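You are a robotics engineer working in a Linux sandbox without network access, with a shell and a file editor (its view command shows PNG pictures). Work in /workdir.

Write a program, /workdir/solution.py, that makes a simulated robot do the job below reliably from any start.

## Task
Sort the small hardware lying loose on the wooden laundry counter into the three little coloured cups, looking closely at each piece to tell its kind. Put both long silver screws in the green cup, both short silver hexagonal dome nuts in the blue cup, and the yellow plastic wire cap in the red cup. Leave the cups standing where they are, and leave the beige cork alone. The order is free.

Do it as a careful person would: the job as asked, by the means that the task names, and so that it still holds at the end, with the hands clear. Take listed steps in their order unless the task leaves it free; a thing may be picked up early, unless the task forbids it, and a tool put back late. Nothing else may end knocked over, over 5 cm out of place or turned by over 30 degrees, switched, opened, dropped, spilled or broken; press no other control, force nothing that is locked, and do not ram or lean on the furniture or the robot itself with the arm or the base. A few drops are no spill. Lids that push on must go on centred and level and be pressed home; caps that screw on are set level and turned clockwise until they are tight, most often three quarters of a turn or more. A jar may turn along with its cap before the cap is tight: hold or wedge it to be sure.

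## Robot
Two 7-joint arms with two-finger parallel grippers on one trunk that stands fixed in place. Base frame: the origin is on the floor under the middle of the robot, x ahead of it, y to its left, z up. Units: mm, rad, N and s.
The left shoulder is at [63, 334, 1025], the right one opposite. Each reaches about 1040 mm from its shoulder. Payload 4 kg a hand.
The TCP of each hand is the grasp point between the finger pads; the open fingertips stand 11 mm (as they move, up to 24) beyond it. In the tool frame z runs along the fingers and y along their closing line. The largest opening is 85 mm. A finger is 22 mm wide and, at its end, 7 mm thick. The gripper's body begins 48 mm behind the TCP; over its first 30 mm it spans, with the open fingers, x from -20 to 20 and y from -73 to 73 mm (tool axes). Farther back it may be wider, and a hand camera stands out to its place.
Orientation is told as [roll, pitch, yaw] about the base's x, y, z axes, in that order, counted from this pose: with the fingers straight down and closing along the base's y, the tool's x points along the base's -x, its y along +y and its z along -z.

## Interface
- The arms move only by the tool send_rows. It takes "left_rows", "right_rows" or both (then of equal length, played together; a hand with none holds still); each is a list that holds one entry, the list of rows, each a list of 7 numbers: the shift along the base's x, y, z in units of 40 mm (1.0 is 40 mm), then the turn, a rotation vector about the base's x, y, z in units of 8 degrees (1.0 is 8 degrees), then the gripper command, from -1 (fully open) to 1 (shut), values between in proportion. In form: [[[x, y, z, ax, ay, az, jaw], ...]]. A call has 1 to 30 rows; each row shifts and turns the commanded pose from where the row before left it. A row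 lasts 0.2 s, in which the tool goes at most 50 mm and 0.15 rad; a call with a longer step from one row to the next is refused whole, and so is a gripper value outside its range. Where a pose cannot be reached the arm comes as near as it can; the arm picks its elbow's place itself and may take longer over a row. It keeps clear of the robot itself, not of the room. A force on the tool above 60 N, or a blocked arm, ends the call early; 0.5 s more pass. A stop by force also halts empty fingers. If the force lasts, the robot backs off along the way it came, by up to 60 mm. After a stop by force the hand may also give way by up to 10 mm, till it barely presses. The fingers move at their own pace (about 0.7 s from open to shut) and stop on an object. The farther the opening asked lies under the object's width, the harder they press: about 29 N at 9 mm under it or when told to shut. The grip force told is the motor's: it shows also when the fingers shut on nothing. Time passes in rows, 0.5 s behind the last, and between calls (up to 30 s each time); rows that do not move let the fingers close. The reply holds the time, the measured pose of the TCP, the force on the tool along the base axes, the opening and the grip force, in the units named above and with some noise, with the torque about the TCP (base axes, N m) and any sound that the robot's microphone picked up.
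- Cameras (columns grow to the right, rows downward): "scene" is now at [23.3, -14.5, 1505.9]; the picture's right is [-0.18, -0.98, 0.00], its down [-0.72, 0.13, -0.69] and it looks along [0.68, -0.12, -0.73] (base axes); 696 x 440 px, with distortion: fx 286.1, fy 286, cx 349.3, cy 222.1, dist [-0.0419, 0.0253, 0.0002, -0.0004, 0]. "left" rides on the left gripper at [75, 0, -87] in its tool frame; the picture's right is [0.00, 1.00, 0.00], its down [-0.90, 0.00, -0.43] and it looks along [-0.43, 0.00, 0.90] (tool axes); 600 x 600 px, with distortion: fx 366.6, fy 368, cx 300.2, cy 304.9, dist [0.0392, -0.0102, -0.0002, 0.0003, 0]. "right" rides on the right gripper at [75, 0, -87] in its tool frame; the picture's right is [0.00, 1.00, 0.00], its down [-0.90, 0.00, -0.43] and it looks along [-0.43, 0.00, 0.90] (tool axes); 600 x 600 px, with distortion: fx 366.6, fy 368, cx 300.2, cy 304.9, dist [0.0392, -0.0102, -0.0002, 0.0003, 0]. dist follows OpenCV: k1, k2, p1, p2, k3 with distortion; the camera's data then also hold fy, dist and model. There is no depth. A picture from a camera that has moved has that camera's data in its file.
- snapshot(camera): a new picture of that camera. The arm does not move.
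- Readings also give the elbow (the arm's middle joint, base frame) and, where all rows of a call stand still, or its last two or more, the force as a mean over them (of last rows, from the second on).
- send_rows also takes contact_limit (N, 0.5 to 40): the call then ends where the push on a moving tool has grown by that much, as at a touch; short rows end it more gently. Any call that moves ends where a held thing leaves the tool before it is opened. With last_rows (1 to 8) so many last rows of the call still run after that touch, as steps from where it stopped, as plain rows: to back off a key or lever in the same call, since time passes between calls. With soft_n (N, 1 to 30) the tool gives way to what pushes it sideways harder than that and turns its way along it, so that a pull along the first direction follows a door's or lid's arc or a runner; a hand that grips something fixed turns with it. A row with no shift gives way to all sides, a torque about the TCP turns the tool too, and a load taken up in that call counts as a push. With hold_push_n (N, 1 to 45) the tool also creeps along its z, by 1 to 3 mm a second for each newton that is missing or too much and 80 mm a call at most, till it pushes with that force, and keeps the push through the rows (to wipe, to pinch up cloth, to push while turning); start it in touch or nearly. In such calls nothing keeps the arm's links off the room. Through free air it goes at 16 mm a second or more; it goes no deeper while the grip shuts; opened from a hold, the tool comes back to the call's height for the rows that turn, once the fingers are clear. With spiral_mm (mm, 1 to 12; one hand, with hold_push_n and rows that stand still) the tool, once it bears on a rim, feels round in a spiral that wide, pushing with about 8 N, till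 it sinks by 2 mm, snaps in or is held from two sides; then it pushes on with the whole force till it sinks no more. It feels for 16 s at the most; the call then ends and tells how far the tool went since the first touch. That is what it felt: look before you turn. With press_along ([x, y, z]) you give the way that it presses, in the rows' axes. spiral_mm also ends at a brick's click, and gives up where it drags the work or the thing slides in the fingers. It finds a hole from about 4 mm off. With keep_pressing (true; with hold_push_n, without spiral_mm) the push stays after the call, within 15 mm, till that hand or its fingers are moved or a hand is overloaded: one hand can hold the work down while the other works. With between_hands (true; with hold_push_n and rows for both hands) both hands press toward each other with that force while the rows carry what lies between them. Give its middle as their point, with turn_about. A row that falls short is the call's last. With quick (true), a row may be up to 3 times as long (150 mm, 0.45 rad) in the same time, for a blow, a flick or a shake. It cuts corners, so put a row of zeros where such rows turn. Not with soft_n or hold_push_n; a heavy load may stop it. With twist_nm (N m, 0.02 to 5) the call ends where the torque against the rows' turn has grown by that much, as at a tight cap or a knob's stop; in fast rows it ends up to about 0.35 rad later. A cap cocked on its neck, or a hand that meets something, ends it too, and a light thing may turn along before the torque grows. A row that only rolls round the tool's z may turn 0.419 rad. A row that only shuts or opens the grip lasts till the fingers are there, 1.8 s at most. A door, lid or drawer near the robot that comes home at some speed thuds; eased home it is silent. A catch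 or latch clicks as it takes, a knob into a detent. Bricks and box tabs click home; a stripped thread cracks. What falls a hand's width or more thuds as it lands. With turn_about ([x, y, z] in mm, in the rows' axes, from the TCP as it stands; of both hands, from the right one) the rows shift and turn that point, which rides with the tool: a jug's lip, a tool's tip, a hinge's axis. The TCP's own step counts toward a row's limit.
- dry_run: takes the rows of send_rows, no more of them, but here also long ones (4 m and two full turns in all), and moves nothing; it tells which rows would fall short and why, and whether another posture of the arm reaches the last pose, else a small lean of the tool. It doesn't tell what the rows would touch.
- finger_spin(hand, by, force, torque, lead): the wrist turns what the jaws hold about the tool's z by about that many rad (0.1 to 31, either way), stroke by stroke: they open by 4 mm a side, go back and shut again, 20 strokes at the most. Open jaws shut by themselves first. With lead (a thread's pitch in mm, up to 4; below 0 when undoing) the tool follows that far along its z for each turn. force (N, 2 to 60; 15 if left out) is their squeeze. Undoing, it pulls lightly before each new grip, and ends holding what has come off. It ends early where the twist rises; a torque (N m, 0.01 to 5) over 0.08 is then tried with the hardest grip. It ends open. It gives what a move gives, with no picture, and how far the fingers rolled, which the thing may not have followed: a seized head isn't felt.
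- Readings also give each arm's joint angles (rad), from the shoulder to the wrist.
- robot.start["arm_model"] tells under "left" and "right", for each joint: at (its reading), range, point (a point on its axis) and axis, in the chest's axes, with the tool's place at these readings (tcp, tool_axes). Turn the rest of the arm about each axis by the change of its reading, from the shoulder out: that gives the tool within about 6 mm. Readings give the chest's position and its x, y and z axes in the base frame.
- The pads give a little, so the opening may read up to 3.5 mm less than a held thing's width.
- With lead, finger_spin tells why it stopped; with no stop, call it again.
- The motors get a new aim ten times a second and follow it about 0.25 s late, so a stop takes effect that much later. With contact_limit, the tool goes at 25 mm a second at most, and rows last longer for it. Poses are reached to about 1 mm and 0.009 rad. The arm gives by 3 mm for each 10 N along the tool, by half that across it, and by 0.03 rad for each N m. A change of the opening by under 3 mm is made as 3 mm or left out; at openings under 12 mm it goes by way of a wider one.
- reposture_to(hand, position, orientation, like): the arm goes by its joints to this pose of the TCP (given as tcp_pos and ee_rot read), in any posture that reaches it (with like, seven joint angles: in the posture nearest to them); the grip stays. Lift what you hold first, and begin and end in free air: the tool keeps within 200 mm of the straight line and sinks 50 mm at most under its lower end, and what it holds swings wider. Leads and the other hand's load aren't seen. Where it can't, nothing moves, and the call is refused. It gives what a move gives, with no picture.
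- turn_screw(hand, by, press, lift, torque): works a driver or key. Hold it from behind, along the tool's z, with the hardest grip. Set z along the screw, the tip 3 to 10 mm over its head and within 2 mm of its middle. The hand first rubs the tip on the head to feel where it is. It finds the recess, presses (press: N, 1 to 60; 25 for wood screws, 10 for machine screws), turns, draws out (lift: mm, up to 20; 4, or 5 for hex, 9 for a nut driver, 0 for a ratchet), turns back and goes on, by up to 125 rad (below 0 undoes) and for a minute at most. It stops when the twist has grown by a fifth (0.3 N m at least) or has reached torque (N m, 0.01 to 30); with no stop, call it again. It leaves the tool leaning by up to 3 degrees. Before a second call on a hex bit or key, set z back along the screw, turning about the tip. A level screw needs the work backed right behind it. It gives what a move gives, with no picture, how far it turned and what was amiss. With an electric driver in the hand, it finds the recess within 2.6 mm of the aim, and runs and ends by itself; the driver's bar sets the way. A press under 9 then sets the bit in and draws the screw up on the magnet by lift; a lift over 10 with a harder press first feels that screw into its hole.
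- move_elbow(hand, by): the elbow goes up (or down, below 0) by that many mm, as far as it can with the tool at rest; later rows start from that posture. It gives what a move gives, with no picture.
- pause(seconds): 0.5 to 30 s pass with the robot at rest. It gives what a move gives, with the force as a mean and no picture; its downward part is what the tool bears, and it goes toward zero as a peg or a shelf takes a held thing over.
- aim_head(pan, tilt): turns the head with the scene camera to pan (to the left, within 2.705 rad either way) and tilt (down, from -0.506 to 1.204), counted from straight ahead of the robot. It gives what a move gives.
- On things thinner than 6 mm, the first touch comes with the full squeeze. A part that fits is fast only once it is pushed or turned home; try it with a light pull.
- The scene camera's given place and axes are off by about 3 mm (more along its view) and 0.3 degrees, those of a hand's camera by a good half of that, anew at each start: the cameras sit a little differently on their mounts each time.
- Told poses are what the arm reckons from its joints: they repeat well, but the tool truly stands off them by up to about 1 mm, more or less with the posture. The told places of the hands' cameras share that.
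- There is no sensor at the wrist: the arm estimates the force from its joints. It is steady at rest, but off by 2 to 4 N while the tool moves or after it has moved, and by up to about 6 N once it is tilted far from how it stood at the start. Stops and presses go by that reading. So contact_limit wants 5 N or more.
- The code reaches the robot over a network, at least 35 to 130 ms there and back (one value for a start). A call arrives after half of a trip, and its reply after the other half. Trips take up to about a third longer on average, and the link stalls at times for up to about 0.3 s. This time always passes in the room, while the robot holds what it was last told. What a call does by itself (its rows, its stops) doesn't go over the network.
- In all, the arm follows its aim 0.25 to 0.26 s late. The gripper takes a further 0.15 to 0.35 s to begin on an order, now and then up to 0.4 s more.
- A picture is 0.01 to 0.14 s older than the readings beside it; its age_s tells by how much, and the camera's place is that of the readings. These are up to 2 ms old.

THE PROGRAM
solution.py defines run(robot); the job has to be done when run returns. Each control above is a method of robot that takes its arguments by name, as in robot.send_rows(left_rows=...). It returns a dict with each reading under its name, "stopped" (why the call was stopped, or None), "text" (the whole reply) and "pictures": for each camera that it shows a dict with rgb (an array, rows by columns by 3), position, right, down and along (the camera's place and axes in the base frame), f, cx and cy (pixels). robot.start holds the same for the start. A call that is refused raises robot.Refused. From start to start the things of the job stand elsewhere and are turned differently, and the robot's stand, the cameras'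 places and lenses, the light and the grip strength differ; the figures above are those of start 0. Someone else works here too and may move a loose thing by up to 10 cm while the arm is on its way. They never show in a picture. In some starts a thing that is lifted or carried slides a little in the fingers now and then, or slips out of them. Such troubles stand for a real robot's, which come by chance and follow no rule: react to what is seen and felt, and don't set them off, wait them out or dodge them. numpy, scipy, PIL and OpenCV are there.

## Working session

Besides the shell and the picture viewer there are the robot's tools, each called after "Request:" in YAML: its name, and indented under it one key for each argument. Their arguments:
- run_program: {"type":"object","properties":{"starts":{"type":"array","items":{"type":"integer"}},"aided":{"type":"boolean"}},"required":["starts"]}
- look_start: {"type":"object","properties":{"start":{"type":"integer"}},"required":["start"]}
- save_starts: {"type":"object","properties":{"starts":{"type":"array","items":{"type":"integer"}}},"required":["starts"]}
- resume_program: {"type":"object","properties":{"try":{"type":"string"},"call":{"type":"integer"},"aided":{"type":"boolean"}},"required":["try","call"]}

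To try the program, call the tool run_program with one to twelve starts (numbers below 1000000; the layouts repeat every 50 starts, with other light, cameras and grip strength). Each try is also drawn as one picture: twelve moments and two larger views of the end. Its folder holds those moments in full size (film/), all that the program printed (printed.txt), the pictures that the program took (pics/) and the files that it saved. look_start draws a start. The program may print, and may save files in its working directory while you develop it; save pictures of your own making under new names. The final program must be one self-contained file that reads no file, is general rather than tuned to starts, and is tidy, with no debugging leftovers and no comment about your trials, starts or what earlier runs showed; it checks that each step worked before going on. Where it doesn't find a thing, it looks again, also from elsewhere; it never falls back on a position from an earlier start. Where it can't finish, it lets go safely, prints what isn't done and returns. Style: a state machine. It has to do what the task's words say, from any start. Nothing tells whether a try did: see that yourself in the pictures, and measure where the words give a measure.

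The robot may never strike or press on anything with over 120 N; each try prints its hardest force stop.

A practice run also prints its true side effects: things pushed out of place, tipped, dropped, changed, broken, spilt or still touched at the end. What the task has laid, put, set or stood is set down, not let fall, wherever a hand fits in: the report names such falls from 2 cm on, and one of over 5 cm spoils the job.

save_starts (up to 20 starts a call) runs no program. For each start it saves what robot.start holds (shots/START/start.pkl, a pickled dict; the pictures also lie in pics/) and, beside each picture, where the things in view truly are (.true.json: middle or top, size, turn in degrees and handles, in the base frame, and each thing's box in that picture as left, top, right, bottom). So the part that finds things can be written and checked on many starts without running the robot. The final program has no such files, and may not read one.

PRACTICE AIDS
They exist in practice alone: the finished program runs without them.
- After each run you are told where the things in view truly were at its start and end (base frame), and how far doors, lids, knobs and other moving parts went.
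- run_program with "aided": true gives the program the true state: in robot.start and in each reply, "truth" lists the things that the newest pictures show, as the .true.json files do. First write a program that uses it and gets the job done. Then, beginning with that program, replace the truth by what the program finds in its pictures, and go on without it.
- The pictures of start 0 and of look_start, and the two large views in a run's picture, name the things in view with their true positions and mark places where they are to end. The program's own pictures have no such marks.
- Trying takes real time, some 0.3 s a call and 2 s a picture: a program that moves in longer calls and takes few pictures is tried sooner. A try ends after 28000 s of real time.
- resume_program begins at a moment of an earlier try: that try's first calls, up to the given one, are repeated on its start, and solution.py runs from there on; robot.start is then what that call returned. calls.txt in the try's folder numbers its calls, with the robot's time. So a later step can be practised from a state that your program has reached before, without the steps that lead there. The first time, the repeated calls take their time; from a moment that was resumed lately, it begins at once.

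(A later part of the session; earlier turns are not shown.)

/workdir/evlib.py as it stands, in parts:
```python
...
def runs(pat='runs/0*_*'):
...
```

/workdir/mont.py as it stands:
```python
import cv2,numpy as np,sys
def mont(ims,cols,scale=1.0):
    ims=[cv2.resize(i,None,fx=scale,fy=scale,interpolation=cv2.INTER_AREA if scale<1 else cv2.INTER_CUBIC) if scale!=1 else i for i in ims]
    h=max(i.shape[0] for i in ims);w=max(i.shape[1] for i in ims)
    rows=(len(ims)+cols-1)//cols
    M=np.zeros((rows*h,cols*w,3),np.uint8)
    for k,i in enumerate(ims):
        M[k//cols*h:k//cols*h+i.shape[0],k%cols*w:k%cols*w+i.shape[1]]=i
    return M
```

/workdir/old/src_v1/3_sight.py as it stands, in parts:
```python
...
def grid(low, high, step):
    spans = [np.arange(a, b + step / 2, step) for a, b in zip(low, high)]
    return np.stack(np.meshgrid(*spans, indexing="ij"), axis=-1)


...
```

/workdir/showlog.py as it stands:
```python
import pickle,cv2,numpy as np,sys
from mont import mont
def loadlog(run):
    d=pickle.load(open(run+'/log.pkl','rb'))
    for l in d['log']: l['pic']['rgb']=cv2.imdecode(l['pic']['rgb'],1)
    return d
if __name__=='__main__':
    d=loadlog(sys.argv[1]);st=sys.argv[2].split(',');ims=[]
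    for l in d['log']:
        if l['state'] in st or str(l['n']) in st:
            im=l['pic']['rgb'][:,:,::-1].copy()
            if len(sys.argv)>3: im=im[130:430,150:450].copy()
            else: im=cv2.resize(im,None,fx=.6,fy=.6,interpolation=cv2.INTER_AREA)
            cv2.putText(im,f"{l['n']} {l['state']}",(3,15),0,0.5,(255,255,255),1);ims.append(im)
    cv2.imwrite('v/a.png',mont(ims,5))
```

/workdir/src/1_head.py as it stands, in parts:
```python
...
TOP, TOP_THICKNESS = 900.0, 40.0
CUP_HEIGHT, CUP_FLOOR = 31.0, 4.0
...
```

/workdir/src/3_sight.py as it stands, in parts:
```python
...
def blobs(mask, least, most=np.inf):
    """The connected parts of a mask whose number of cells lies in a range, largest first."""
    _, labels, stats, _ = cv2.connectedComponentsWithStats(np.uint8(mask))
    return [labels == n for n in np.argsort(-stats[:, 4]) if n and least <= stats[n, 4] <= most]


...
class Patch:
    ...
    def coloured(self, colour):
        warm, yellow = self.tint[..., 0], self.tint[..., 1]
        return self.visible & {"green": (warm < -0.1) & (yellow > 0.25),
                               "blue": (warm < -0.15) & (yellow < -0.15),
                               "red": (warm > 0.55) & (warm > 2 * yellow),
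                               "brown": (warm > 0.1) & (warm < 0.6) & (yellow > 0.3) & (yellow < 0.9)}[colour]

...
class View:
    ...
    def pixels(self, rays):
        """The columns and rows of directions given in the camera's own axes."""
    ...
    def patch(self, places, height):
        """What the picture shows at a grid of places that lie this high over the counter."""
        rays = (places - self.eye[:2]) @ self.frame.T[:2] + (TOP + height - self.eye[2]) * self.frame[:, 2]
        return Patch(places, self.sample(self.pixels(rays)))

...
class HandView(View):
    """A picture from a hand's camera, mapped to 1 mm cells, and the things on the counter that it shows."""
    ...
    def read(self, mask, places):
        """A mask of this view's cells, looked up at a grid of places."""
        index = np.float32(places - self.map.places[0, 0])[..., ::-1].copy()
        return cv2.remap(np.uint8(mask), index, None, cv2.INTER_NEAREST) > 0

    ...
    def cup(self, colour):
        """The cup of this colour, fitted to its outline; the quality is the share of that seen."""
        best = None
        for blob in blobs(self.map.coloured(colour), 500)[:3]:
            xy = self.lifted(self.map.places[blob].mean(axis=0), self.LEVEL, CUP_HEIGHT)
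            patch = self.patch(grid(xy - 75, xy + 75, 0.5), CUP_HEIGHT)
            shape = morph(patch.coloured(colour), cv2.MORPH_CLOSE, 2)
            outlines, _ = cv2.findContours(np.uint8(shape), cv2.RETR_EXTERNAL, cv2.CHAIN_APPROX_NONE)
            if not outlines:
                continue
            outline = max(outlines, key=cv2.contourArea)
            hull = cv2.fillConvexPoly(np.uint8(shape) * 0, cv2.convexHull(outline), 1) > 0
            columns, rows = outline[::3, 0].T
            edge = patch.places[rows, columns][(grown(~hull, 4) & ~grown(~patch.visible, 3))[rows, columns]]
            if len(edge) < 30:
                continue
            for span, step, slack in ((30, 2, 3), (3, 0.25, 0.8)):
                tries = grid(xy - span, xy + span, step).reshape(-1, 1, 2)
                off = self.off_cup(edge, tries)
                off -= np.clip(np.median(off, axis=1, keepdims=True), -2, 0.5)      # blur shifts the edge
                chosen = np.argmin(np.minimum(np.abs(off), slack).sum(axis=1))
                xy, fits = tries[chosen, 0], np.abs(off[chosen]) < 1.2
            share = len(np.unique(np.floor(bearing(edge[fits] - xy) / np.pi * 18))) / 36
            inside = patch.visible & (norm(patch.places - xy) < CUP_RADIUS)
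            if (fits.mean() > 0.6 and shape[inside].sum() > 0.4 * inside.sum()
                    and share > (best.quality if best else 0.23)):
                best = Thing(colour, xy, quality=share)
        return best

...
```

```bash
cd /workdir && python3 chk.py 'runs/014*'; grep -B12 -A6 -E "^[a-z]+: " runs/014_start15/printed.txt | sed -E 's/ q\[.*el\[[^]]*\]//' | cut -c1-160
```

```text
== 014_start15 falls [15.9, 13.4, 15.2, 12.2, 18.2] tries 6 search 0 carry 5 setdown 0 norefine 0 areas ['229', '96', '337', '131', '219']
     grasp: the fingers missed the screw
     in cups [[('nut', 12, 13), ('nut', 2, 10)], [('cap', 5, 15)], [('screw', 3, 9), ('screw', 5, 14)]]
== 014_start18 falls [16.1, 11.0, 15.6, 12.4, 11.1] tries 5 search 0 carry 5 setdown 0 norefine 1 areas ['229', '122', '345', '104', '363']
     in cups [[('nut', 12, 13), ('nut', 3, 10)], [('screw', 5, 10), ('screw', 1, 7)], [('cap', 6, 15)]]
== 014_start19 falls [15.2, 13.9, 18.0, 13.1, 24.4] tries 7 search 0 carry 15 setdown 2 norefine 0 areas ['93', '194', '215', '355', '264']
     in cups [[('cap', 9, 15)], [('screw', 5, 12), ('screw', 0, 7)], [('nut', 9, 10), ('nut', 17, 23)]]
== 014_start20 falls [15.7, 12.8, 12.1, 11.0, 17.2] tries 5 search 0 carry 5 setdown 0 norefine 0 areas ['198', '99', '198', '227', '310']
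     in cups [[('nut', 13, 14), ('nut', 5, 10)], [('cap', 2, 15)], [('screw', 2, 17), ('screw', 1, 11)]]
== 014_start21 falls [13.0, 15.8, 12.6, 10.4, 23.2] tries 5 search 0 carry 5 setdown 0 norefine 0 areas ['255', '242', '126', '279', '360']
     in cups [[('cap', 14, 16)], [('nut', 14, 15), ('nut', 4, 10)], [('screw', 6, 11), ('screw', 1, 8)]]
== 014_start22 falls [12.2, 15.5, 12.8, 11.4, 17.4] tries 5 search 0 carry 5 setdown 0 norefine 0 areas ['105', '236', '143', '250', '350']
     in cups [[('cap', 1, 15)], [('nut', 13, 13), ('nut', 3, 10)], [('screw', 4, 11), ('screw', 1, 7)]]
== 014_start23 falls [18.9, 13.1, 12.5, 19.1, 12.4] tries 6 search 0 carry 5 setdown 0 norefine 0 areas ['239', '137', '104', '334', '230']
     in cups [[('nut', 12, 11), ('nut', 6, 10)], [('screw', 4, 17), ('screw', 2, 10)], [('cap', 2, 15)]]
== 014_start24 falls [15.5, 14.7, 17.4, 11.9, 13.6] tries 5 search 0 carry 5 setdown 0 norefine 0 areas ['243', '96', '374', '178', '382']
     in cups [[('nut', 14, 15), ('nut', 3, 10)], [('cap', 8, 15)], [('screw', 5, 12), ('screw', 0, 7)]]
   plan screw right [766.76 -84.87 904.23  -1.11   0.15   0.14] 10.7 2.8
  #77 send t147.0 r [709.1, -111.1, 1069.0] w22.3 F[-1.6, 1.0, -0.4]  
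  #78 send t152.1 r [756.3, -94.7, 969.7] w22.3 F[-0.3, -1.4, 1.5]  
   refine [-0.6  1.7] [ 0.6 -0.2]
STATE GRASP 79 screw[763.5 -77.8]
  #80 send t153.6 r [757.8, -91.2, 961.0] w22.3 F[-0.6, 0.3, 1.1]  
  #81 send t155.4 r [762.2, -86.7, 931.5] w22.3 F[-0.4, 1.2, 1.4]  
  #82 send t157.6 r [762.2, -86.9, 927.4] w22.3 F[-1.8, 1.5, 1.8] stopped in row 8 (right hand): the force on the tool changed by as much as was asked; the comm
   touch [-0.31 -0.42 -0.33  0.   -0.   -0.  ]
  #83 send t158.4 r [762.1, -87.1, 927.4] w22.3 F[-0.8, 1.9, 3.2]  
  #84 send t159.6 r [762.5, -87.1, 928.3] w0.0 F[-0.5, 2.2, 5.4]  
  #85 send t161.5 r [762.3, -87.2, 928.3] w22.0 F[-0.3, 2.7, 0.9]  
grasp: the fingers missed the screw
STATE RECOVER 85 screw[763.5 -77.8]
  #86 send t163.3 r [718.2, -105.8, 1066.1] w22.0 F[-1.7, 0.7, -0.1]  
  #87 send t165.9 r [456.8, -279.7, 1193.4] w22.0 F[-2.2, -0.6, -0.1]  
  #88 repo t168.2 r [310.8, -349.2, 1214.0] w22.0 F[-1.5, 0.0, 1.1]  
STATE CHOOSE 88 screw[763.5 -77.8]
STATE INSPECT_CUP 88 nut[ 483.7 -174.4]
```

```bash
cd /workdir && sed -E 's/ q\[.*el\[[^]]*\]//' runs/014_start19/printed.txt | cut -c1-170 | awk '/STATE INSPECT_CUP .* nut/{f=1} f' | head -150
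```

```text
STATE INSPECT_CUP 72 nut[ 802.5 -127.2]
   plan nut left [ 808.09 -129.26  907.78   -0.35    0.47   -0.28] 6.6 2009.2
   plan nut right [ 807.05 -123.35  905.94    0.7     0.28    0.04] 3.4 8.1
  #73 send t137.7 r [854.5, -170.6, 1065.1] w85.2 F[-0.3, -1.9, -0.2]  
   contents Contents(area=0.0, middle=array([0., 0.]))
STATE INSPECT_PIECE 74 nut[ 802.5 -127.2]
  #75 send t140.1 r [757.3, -127.7, 1068.0] w85.2 F[1.0, -1.7, -0.1]  
STATE APPROACH 76 nut[ 802.4 -125.5]
   plan nut left [ 807.98 -127.6   907.78   -0.36    0.47   -0.28] 6.4 2009.2
   plan nut right [ 806.98 -121.68  904.84    0.69    0.25    0.08] 2.9 8.1
  #77 send t144.2 r [742.1, -140.5, 1068.3] w30.7 F[1.7, -2.6, -0.3]  
  #78 send t149.2 r [789.9, -126.6, 970.7] w30.7 F[0.4, -1.6, -0.7]  
   refine [ 0.6 -0.1] [-0.2  1.2]
STATE GRASP 79 nut[ 802.9 -125.6]
  #80 send t150.8 r [793.4, -125.4, 961.0] w30.7 F[-0.1, -0.5, 0.1]  
  #81 send t152.7 r [800.3, -123.9, 932.3] w30.7 F[-0.1, -1.6, -0.3]  
  #82 send t155.0 r [801.1, -124.3, 927.0] w30.7 F[-0.5, -1.1, 1.9] stopped in row 8 (right hand): the force on the tool changed by as much as was asked; the commanded po
   touch [-0.65 -0.62 -1.05  0.   -0.    0.01]
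  #83 send t155.8 r [801.0, -124.3, 927.0] w30.7 F[-0.2, -1.1, 2.6]  
  #84 send t157.1 r [800.8, -124.1, 927.0] w15.2 F[-0.2, -0.8, 3.1]  
  #85 send t158.4 r [790.4, -127.9, 967.1] w15.2 F[0.2, -1.0, -0.1]  
STATE CARRY 85 nut[ 802.9 -125.6]
  #86 send t161.5 r [927.2, -160.5, 971.1] w15.2 F[-2.0, -2.9, -0.3]  
STATE CARRY 87 nut[ 802.9 -125.6]
  #88 send t163.7 r [927.2, -159.6, 969.7] w15.2 F[-2.1, -3.2, -0.7]  
STATE CARRY 89 nut[ 802.9 -125.6]
  #90 send t166.0 r [927.1, -159.1, 969.8] w15.2 F[-2.2, -3.4, -0.6]  
STATE CARRY 91 nut[ 802.9 -125.6]
  #92 send t168.2 r [927.0, -160.3, 970.7] w15.2 F[-2.5, -3.7, -0.4]  
STATE CARRY 93 nut[ 802.9 -125.6]
STATE SET_DOWN 93 nut[ 802.9 -125.6]
  #94 send t172.5 r [619.5, -1.4, 970.3] w15.2 F[0.3, -1.6, 0.7]  
  #95 send t175.9 r [619.4, -1.7, 927.6] w15.2 F[0.4, -1.5, 1.1] stopped in row 12 (right hand): the force on the tool changed by as much as was asked; the commanded pose
  #96 send t177.1 r [619.4, -1.6, 927.5] w20.1 F[0.7, -1.3, 0.4]  
  #97 send t179.1 r [609.8, -4.8, 1068.1] w20.1 F[-0.5, -0.6, -1.5]  
  #98 send t180.9 r [573.5, -0.0, 1068.4] w85.2 F[0.7, -0.2, 0.0]  
STATE CHOOSE 99 nut[ 802.9 -125.6]
STATE INSPECT_CUP 99 nut[620.6  -4.1]
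   plan nut left [624.35  -5.49 900.    -0.37   0.     0.  ] 0.0 2010.4
   plan nut right [623.73  -1.54 900.     0.68   0.     0.  ] 0.0 12.8
  #100 send t185.3 r [855.9, -170.6, 1065.2] w85.2 F[-1.6, -1.6, -0.6]  
   contents Contents(area=0.0, middle=array([0., 0.]))
STATE INSPECT_PIECE 101 nut[620.6  -4.1]
  #102 send t188.9 r [568.8, -4.1, 1068.3] w85.2 F[-0.9, -1.5, -0.5]  
STATE APPROACH 103 nut[620.6  -3.8]
   plan nut left [624.39  -5.21 900.    -0.35   0.     0.  ] 0.0 2010.4
   plan nut right [623.69  -1.27 900.     0.7    0.     0.  ] 0.0 12.8
  #104 send t192.9 r [598.2, -17.2, 1069.0] w31.3 F[0.3, -1.3, 0.9]  
  #105 send t197.8 r [623.4, -0.9, 966.9] w31.3 F[0.5, -0.8, 1.5]  
   refine [0.9 1.3] [-0.2  1.2]
STATE GRASP 106 nut[621.6  -2.5]
  #107 send t199.2 r [624.7, 0.2, 957.5] w31.3 F[1.1, -0.1, 1.3]  
  #108 send t201.0 r [624.2, -0.2, 927.5] w31.3 F[0.7, -0.8, 0.4]  
  #109 send t203.2 r [624.8, -0.5, 923.3] w31.3 F[0.2, -1.2, 0.6] stopped in row 8 (right hand): the force on the tool changed by as much as was asked; the commanded pose
   touch [ 0.16 -0.54 -0.7   0.    0.    0.  ]
  #110 send t204.0 r [624.8, 0.8, 925.4] w31.3 F[0.5, -0.7, -1.3]  
  #111 send t205.4 r [624.8, 0.2, 925.5] w15.2 F[0.2, -0.5, -0.2]  
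  #112 send t206.8 r [624.6, -0.9, 967.5] w15.2 F[0.9, 0.2, 0.5]  
STATE CARRY 112 nut[621.6  -2.5]
  #113 send t211.4 r [926.9, -158.5, 969.9] w15.2 F[-2.1, -3.0, -1.8]  
STATE CARRY 114 nut[621.6  -2.5]
  #115 send t213.7 r [926.8, -159.9, 971.4] w15.2 F[-2.2, -3.4, -2.0]  
STATE CARRY 116 nut[621.6  -2.5]
  #117 send t216.0 r [927.3, -160.4, 969.8] w15.2 F[-2.6, -3.6, -0.9]  
STATE CARRY 118 nut[621.6  -2.5]
  #119 send t219.0 r [927.3, -160.1, 970.6] w15.2 F[-2.2, -3.1, -1.4]  
STATE CARRY 120 nut[621.6  -2.5]
STATE SET_DOWN 120 nut[621.6  -2.5]
  #121 send t223.5 r [624.5, -0.1, 968.0] w15.2 F[1.1, -1.1, 0.3]  
  #122 send t226.5 r [625.8, 0.4, 926.9] w15.2 F[1.2, 0.4, 5.1]  
  #123 send t228.2 r [625.8, 0.3, 926.9] w20.1 F[2.3, 0.7, 0.2]  
  #124 send t230.4 r [600.4, -14.5, 1069.2] w20.1 F[1.0, 0.4, 0.2]  
  #125 send t232.5 r [574.2, 0.2, 1068.4] w85.2 F[0.2, -0.3, 0.3]  
STATE CHOOSE 126 nut[621.6  -2.5]
STATE INSPECT_CUP 126 nut[ 843.1 -388.9]
   plan nut right [ 846.4  -391.09  904.36   -0.58    0.28   -0.12] 2.4 9.2
  #127 send t236.6 r [854.5, -170.3, 1065.3] w85.2 F[-1.7, -0.9, -1.1]  
   contents Contents(area=0.0, middle=array([0., 0.]))
STATE INSPECT_PIECE 128 nut[ 843.1 -388.9]
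  #129 send t239.6 r [802.6, -388.7, 1067.8] w85.2 F[0.0, -1.2, 0.2]  
STATE APPROACH 130 nut[ 844.1 -390.6]
   plan nut right [ 849.12 -393.86  905.46   -0.58    0.31   -0.08] 2.4 7.8
  #131 send t243.1 r [789.1, -385.2, 1067.2] w31.3 F[0.2, -2.6, 0.3]  
  #132 send t247.9 r [827.7, -388.7, 971.5] w31.3 F[-0.9, -0.6, -0.4]  
   refine [ 1.1 -0.4] [-0.2  1.2]
STATE GRASP 133 nut[ 845.2 -391. ]
  #134 send t249.3 r [833.2, -389.6, 961.5] w31.3 F[-0.9, -1.2, -0.4]  
  #135 send t251.3 r [841.1, -391.3, 931.1] w31.3 F[-0.1, -2.0, -0.2]  
  #136 send t253.7 r [841.6, -391.5, 927.4] w31.3 F[0.5, -0.5, 1.2] stopped in row 9 (right hand): the force on the tool changed by as much as was asked; the commanded po
   touch [-1.48  0.79 -0.88 -0.01 -0.   -0.  ]
  #137 send t254.7 r [841.7, -391.6, 927.4] w31.3 F[1.3, -0.7, 2.1]  
  #138 send t256.1 r [841.4, -391.8, 927.3] w15.2 F[-0.9, -2.0, 2.8]  
  #139 send t257.4 r [828.7, -387.4, 968.0] w15.2 F[0.4, -1.2, -0.6]  
STATE CARRY 139 nut[ 845.2 -391. ]
  #140 send t260.7 r [926.5, -160.0, 970.9] w15.2 F[-2.5, -3.3, -1.3]  
   cup [0.8 0.3] 0.39 cost 8.6
STATE RELEASE 141 nut[ 845.2 -391. ]
  #142 send t262.0 r [926.3, -159.8, 971.3] w15.2 F[-2.2, -3.1, -1.6]  
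  #143 send t263.8 r [927.2, -159.8, 945.6] w15.2 F[-1.3, -3.0, -1.5]  
   release [ 941.92 -156.74  926.85   -0.07    0.67    0.13] [ 0.04 -0.03  0.07  0.01 -0.    0.01] load [ 6.9  2.6 18. ]
  #145 send t265.4 r [927.2, -159.7, 946.1] w20.1 F[-1.5, -3.0, -1.5]  
  #146 send t266.8 r [927.1, -159.4, 970.6] w20.1 F[-2.4, -2.9, -1.7]  
STATE CONFIRM 147 nut[ 845.2 -391. ]
  #148 send t270.5 r [769.4, -129.2, 1062.4] w20.1 F[-1.1, -2.2, -1.4]  
  #149 send t272.6 r [854.1, -170.8, 1066.9] w85.2 F[-1.2, -3.5, -1.5]  
   area 215.5 before 0.0
STATE CHOOSE 150 nut[ 845.2 -391. ]
STATE INSPECT_CUP 150 screw[ 764.4 -420.9]
   plan screw right [ 764.39 -420.86  901.32   -0.35    0.11   -0.04] 0.5 2.3
  #151 send t275.4 r [765.4, -196.5, 1068.6] w85.2 F[0.2, -1.6, 0.1]  
   contents Contents(area=198.25, middle=array([-0.92875158,  0.35750315]))
STATE INSPECT_PIECE 152 screw[ 764.4 -420.9]
  #153 send t278.3 r [712.7, -420.3, 1067.3] w85.2 F[0.2, -1.1, 0.5]  
STATE APPROACH 154 screw[ 765.7 -422.8]
   plan screw right [ 765.65 -422.76  901.32   -0.35    0.11   -0.04] 0.6 2.3
  #155 send t281.2 r [719.2, -414.8, 1068.5] w22.3 F[0.6, -0.5, 0.0]  
  #156 send t286.1 r [757.9, -420.9, 967.9] w22.3 F[0.5, -1.5, 0.5]  
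   refine [-1.   2.2] [-0.2  0.8]
STATE GRASP 157 screw[ 764.7 -420.6]
  #158 send t287.7 r [758.7, -417.5, 959.2] w22.3 F[-0.1, -0.6, 0.8]  
  #159 send t289.7 r [760.8, -419.6, 928.5] w22.3 F[0.0, -0.8, 0.8]  
  #160 send t291.7 r [761.2, -419.9, 924.9] w22.3 F[-0.1, -0.7, 1.3] stopped in row 7 (right hand): the force on the tool changed by as much as was asked; the commanded p
   touch [-0.73 -0.34 -0.24 -0.    0.   -0.  ]
  #161 send t292.5 r [761.3, -419.8, 924.9] w22.3 F[0.2, -0.7, 0.6]  
  #162 send t293.7 r [761.1, -420.2, 925.3] w4.7 F[-0.5, -0.4, 0.7]  
  #163 send t295.0 r [756.3, -418.0, 968.5] w4.7 F[-0.3, -0.5, -0.1]  
STATE CARRY 163 screw[ 764.7 -420.6]
  #164 send t298.1 r [807.0, -198.8, 969.5] w4.7 F[-0.7, -1.5, -0.6]  
   cup [1.1 1.6] 0.67 cost 2.3
STATE RELEASE 165 screw[ 764.7 -420.6]
  #166 send t299.4 r [807.5, -195.4, 970.3] w4.7 F[0.4, -1.7, -0.3]  
  #167 send t302.2 r [807.2, -196.4, 941.7] w4.7 F[-0.5, -2.4, -0.4]  
   release [ 814.01 -195.04  919.13    0.18    0.28    0.05] [-0.26 -0.18 -0.49 -0.    0.    0.  ] load [ 3.   2.4 13.1]
  #169 send t303.9 r [807.2, -196.3, 941.8] w12.7 F[-0.4, -2.2, -0.4]  
  #170 send t305.2 r [807.3, -196.4, 970.0] w12.7 F[-1.3, -1.6, -1.7]  
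STATE CONFIRM 171 screw[ 764.7 -420.6]
  #172 send t307.5 r [768.0, -203.5, 1066.9] w12.7 F[-0.3, -1.5, -1.3]  
  #173 send t309.0 r [766.2, -196.8, 1068.2] w84.9 F[-0.7, -2.4, 0.1]  
   area 355.0 before 198.25
STATE CHOOSE 174 screw[ 764.7 -420.6]
STATE INSPECT_CUP 174 nut[621.8  -3. ]
   plan nut left [618.12  -1.52 900.    -0.38   0.     0.  ] 0.0 2011.2
   plan nut right [618.69  -5.48 900.     0.67   0.     0.  ] 0.0 19.9
  #175 send t312.4 r [854.8, -170.8, 1065.4] w84.9 F[-1.3, -2.5, -1.6]  
   contents Contents(area=224.5, middle=array([6.67371938, 5.83184855]))
STATE INSPECT_PIECE 176 nut[621.8  -3. ]
  #177 send t315.8 r [545.0, 39.9, 1068.7] w84.9 F[-0.8, -1.7, -0.4]  
STATE APPROACH 178 nut[620.8  -2.8]
   plan nut left [617.    -1.43 900.    -0.35   0.     0.  ] 0.0 2015.5
   plan nut right [617.69  -5.37 900.     0.7    0.     0.  ] 0.0 33.1
```

```bash
cd /workdir && python3 showlog.py runs/014_start19 74,87,89,91,114,116,141,147,150,176 && sed -E 's/ q\[.*el\[[^]]*\]//' runs/014_start19/printed.txt | cut -c1-170 | tail -42
```

```text
   area 355.0 before 198.25
STATE CHOOSE 174 screw[ 764.7 -420.6]
STATE INSPECT_CUP 174 nut[621.8  -3. ]
   plan nut left [618.12  -1.52 900.    -0.38   0.     0.  ] 0.0 2011.2
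   plan nut right [618.69  -5.48 900.     0.67   0.     0.  ] 0.0 19.9
  #175 send t312.4 r [854.8, -170.8, 1065.4] w84.9 F[-1.3, -2.5, -1.6]  
   contents Contents(area=224.5, middle=array([6.67371938, 5.83184855]))
STATE INSPECT_PIECE 176 nut[621.8  -3. ]
  #177 send t315.8 r [545.0, 39.9, 1068.7] w84.9 F[-0.8, -1.7, -0.4]  
STATE APPROACH 178 nut[620.8  -2.8]
   plan nut left [617.    -1.43 900.    -0.35   0.     0.  ] 0.0 2015.5
   plan nut right [617.69  -5.37 900.     0.7    0.     0.  ] 0.0 33.1
  #179 send t319.4 r [600.8, -14.5, 1069.1] w31.3 F[0.1, -0.8, 1.3]  
  #180 send t324.2 r [617.3, -6.1, 965.8] w31.3 F[0.3, -1.2, 0.6]  
   refine [2.1 0.5] [-0.2  1.2]
STATE GRASP 181 nut[622.8  -2.3]
  #182 send t325.5 r [619.6, -3.9, 957.6] w31.3 F[0.6, -0.5, 0.3]  
  #183 send t327.4 r [619.8, -5.3, 928.4] w31.3 F[-0.3, -0.9, 0.7]  
  #184 send t329.6 r [619.9, -5.2, 923.3] w31.3 F[0.4, 0.4, 1.5] stopped in row 8 (right hand): the force on the tool changed by as much as was asked; the commanded pose 
   touch [ 0.04 -0.31 -0.7   0.01 -0.    0.  ]
  #185 send t330.5 r [619.8, -5.0, 926.0] w31.3 F[0.6, 0.0, 0.4]  
  #186 send t331.9 r [620.1, -5.4, 925.9] w15.2 F[0.2, -0.3, 0.2]  
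  #187 send t333.3 r [620.3, -5.1, 967.5] w15.2 F[0.8, -0.9, 0.3]  
STATE CARRY 187 nut[622.8  -2.3]
  #188 send t337.5 r [927.8, -159.6, 972.9] w15.2 F[-1.0, -2.8, -1.6]  
   cup [-1.3  2. ] 0.61 cost 29.2
STATE RELEASE 189 nut[622.8  -2.3]
  #190 send t338.7 r [925.8, -157.9, 971.8] w15.2 F[-1.2, -2.6, -1.6]  
  #191 send t340.4 r [927.5, -158.0, 948.1] w15.2 F[-2.3, -3.1, -1.2]  
   release [ 941.36 -154.97  929.1     1.76    0.67    0.13] [ 1.02 -0.11  0.4   0.    0.    0.  ] load [ 9.8  8.2 24.4]
  #193 send t342.1 r [927.4, -158.0, 948.3] w20.1 F[-2.1, -3.2, -1.5]  
  #194 send t343.4 r [926.8, -157.6, 972.4] w20.1 F[-1.7, -2.4, -0.8]  
STATE CONFIRM 195 nut[622.8  -2.3]
  #196 send t345.8 r [883.2, -146.0, 1063.8] w20.1 F[-1.5, -2.2, -1.7]  
  #197 send t349.2 r [855.1, -171.0, 1066.3] w85.2 F[-0.5, -3.2, -1.1]  
   area 264.5 before 224.5
STATE CHOOSE 198 nut[622.8  -2.3]
STATE FINISH 198 nut[622.8  -2.3]
  #199 send t352.6 r [457.7, -280.7, 1193.1] w85.2 F[0.8, -1.1, 1.1]  
  #200 repo t354.2 r [309.7, -349.9, 1214.1] w85.2 F[1.1, -1.4, 1.0]  
All five pieces are in their cups.
END                                                                                                                                                                       
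```

View /workdir/v/a.png

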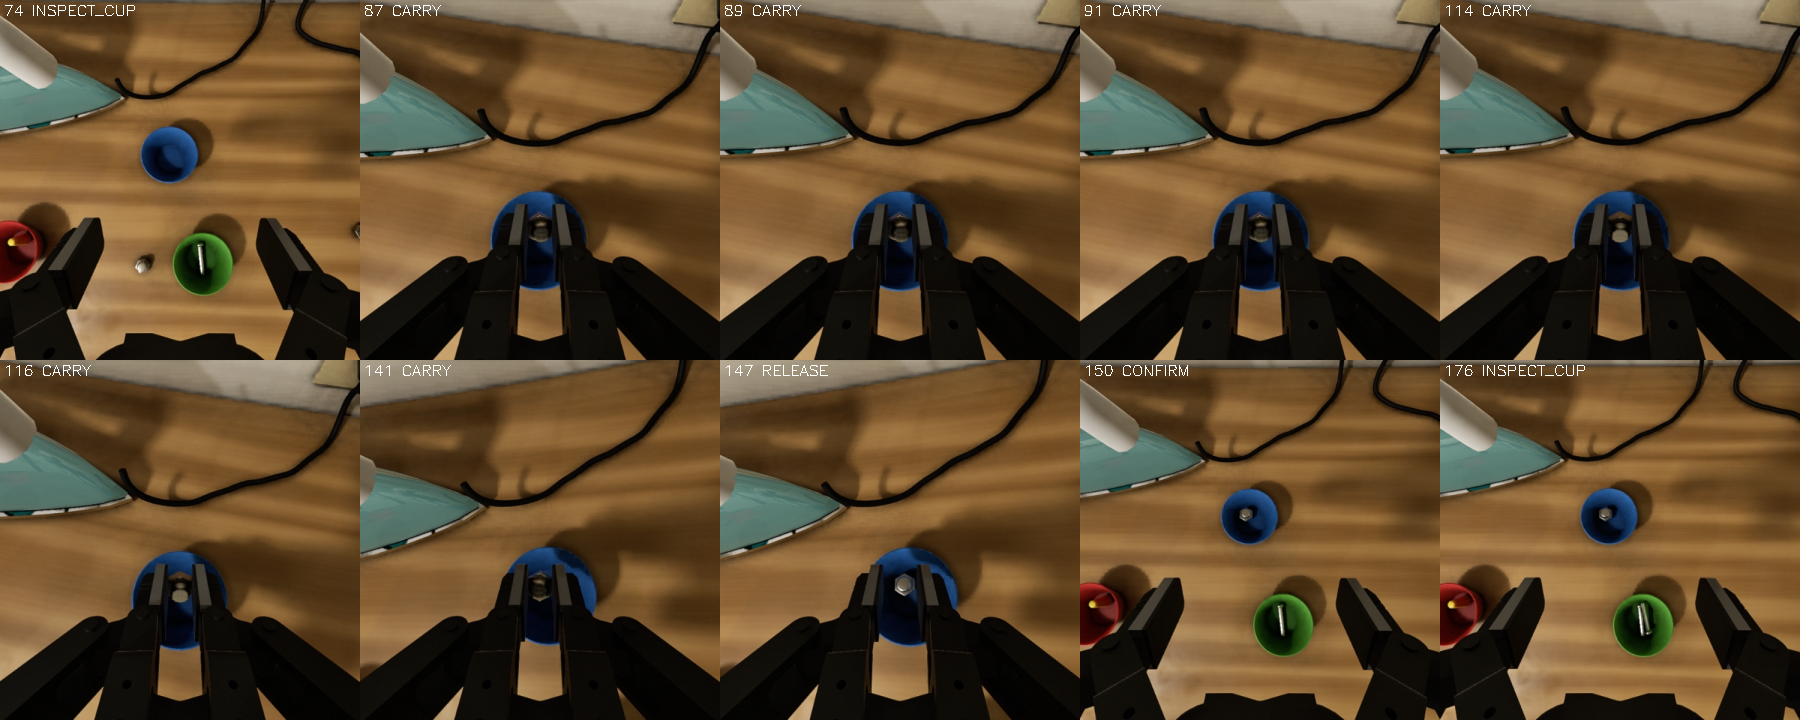

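```bash
cd /workdir && cat evlib.py; cat cupdbg2.py | head -40; cat evall.sh
```

```text
from showlog import *
import glob,types
exec(''.join(open('src/'+f).read() for f in ['1_head.py','3_sight.py']))
np.set_printoptions(suppress=True,linewidth=200)
def runs(pat='runs/0*_*'):
    import os
    for run in sorted(glob.glob(pat)):
        if int(run[5:8])<7 or int(run[5:8])==11 or not os.path.exists(run+'/log.pkl'): continue
        d=loadlog(run)
        if not d['room']: continue
        room=types.SimpleNamespace(low=counter_corners(View(d['log'][0]['pic']))[0],high=d['room'][1],things=[])
        yield run[5:],[l for l in d['log'] if l['cam']!='scene'],room
from evlib import *
import sys
rec=pickle.load(open('v/rec.pkl','rb'));ims=[];cache={}
HandView.pieces=lambda s:[];HandView.corks=lambda s:[]
for r in rec:
    if r['kind']=='cup' and not r['got'] and r['ang']<(35 if r['vis'] else 22):
        if r['run'] not in cache: cache={r['run']:next(runs('runs/'+r['run']))}
        _,log,room=cache[r['run']];l=[l for l in log if l['n']==r['n']][0]
        v=HandView(l['pic'],l['opening'],np.zeros(2),room);c=r['c'][:2]
        p=v.patch(grid(c-60,c+60,.4)[::-1,::-1],CUP_HEIGHT)
        rays=(p.places-v.eye[:2])@v.frame.T[:2]+(TOP+CUP_HEIGHT-v.eye[2])*v.frame[:,2]
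        im=cv2.remap(l['pic']['rgb'],v.pixels(rays),None,1)[:,:,::-1].copy()
        m=np.dstack([p.coloured(k)*200+55*~p.visible for k in('blue','green','red')]).astype(np.uint8)
        cv2.putText(im,f"{r['run']} {l['n']} {l['state']}",(2,12),0,0.45,(255,255,255),1)
        ims.append(np.hstack([im,m]));print(r['run'],r['n'],c,v.cups)
if ims: cv2.imwrite('v/a.png',mont(ims[:15],3))
python3 ev2.py "${1:-runs/0*_*}"; python3 ev3.py | cut -c1-400;python3 ev4.py miss a; python3 ev4.py false b; python3 -c "
import cv2,numpy as np
cv2.imwrite('v/a.png',np.vstack([cv2.imread('v/a.png'),np.full((10,1692,3),255,np.uint8),cv2.imread('v/b.png')]))"
```

```bash
cd /workdir && cat > cupdbg4.py <<'P'
from evlib import *
import inspect,textwrap
src=open('src/3_sight.py').read().replace("            if (fits.mean() > 0.6 and","            print('   ',colour,xy.round(1),'n',len(edge),'fits',fits.mean().round(2),'fill',(shape[inside].sum()/inside.sum()).round(2),'share',round(share,2))\n            if (fits.mean() > 0.6 and").replace("            if len(edge) < 30:","            print('    edge',colour,len(edge))\n            if len(edge) < 30:")
exec(src)
HandView.pieces=lambda s:[];HandView.corks=lambda s:[]
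_,log,room=next(runs(sys.argv[1]));ims=[]
for l in log:
    if str(l['n']) in sys.argv[2].split(','):
        print(l['n']);v=HandView(l['pic'],l['opening'],np.array([-.2,1.2]),room)
        print('   blobs',[b.sum() for b in blobs(v.map.coloured('blue'),50)])
        c=np.array([932,-159.]);p=v.patch(grid(c-60,c+60,.4)[::-1,::-1],CUP_HEIGHT)
        rays=(p.places-v.eye[:2])@v.frame.T[:2]+(TOP+CUP_HEIGHT-v.eye[2])*v.frame[:,2]
        im=cv2.remap(l['pic']['rgb'],v.pixels(rays),None,1)[:,:,::-1].copy()
        m=np.dstack([p.coloured(k)*200+55*~p.visible for k in('blue','green','red')]).astype(np.uint8)
        ims.append(np.hstack([im,m]))
cv2.imwrite('v/a.png',mont(ims,3))
P
python3 cupdbg4.py runs/014_start19 87,114,141
```

```text
87
   blobs [np.int64(479), np.int64(304), np.int64(152)]
114
   blobs [np.int64(482), np.int64(290), np.int64(112)]
141
    edge blue 47
    blue [ 933.1 -158.5] n 47 fits 0.98 fill 0.73 share 0.39
   blobs [np.int64(869), np.int64(344)]
```

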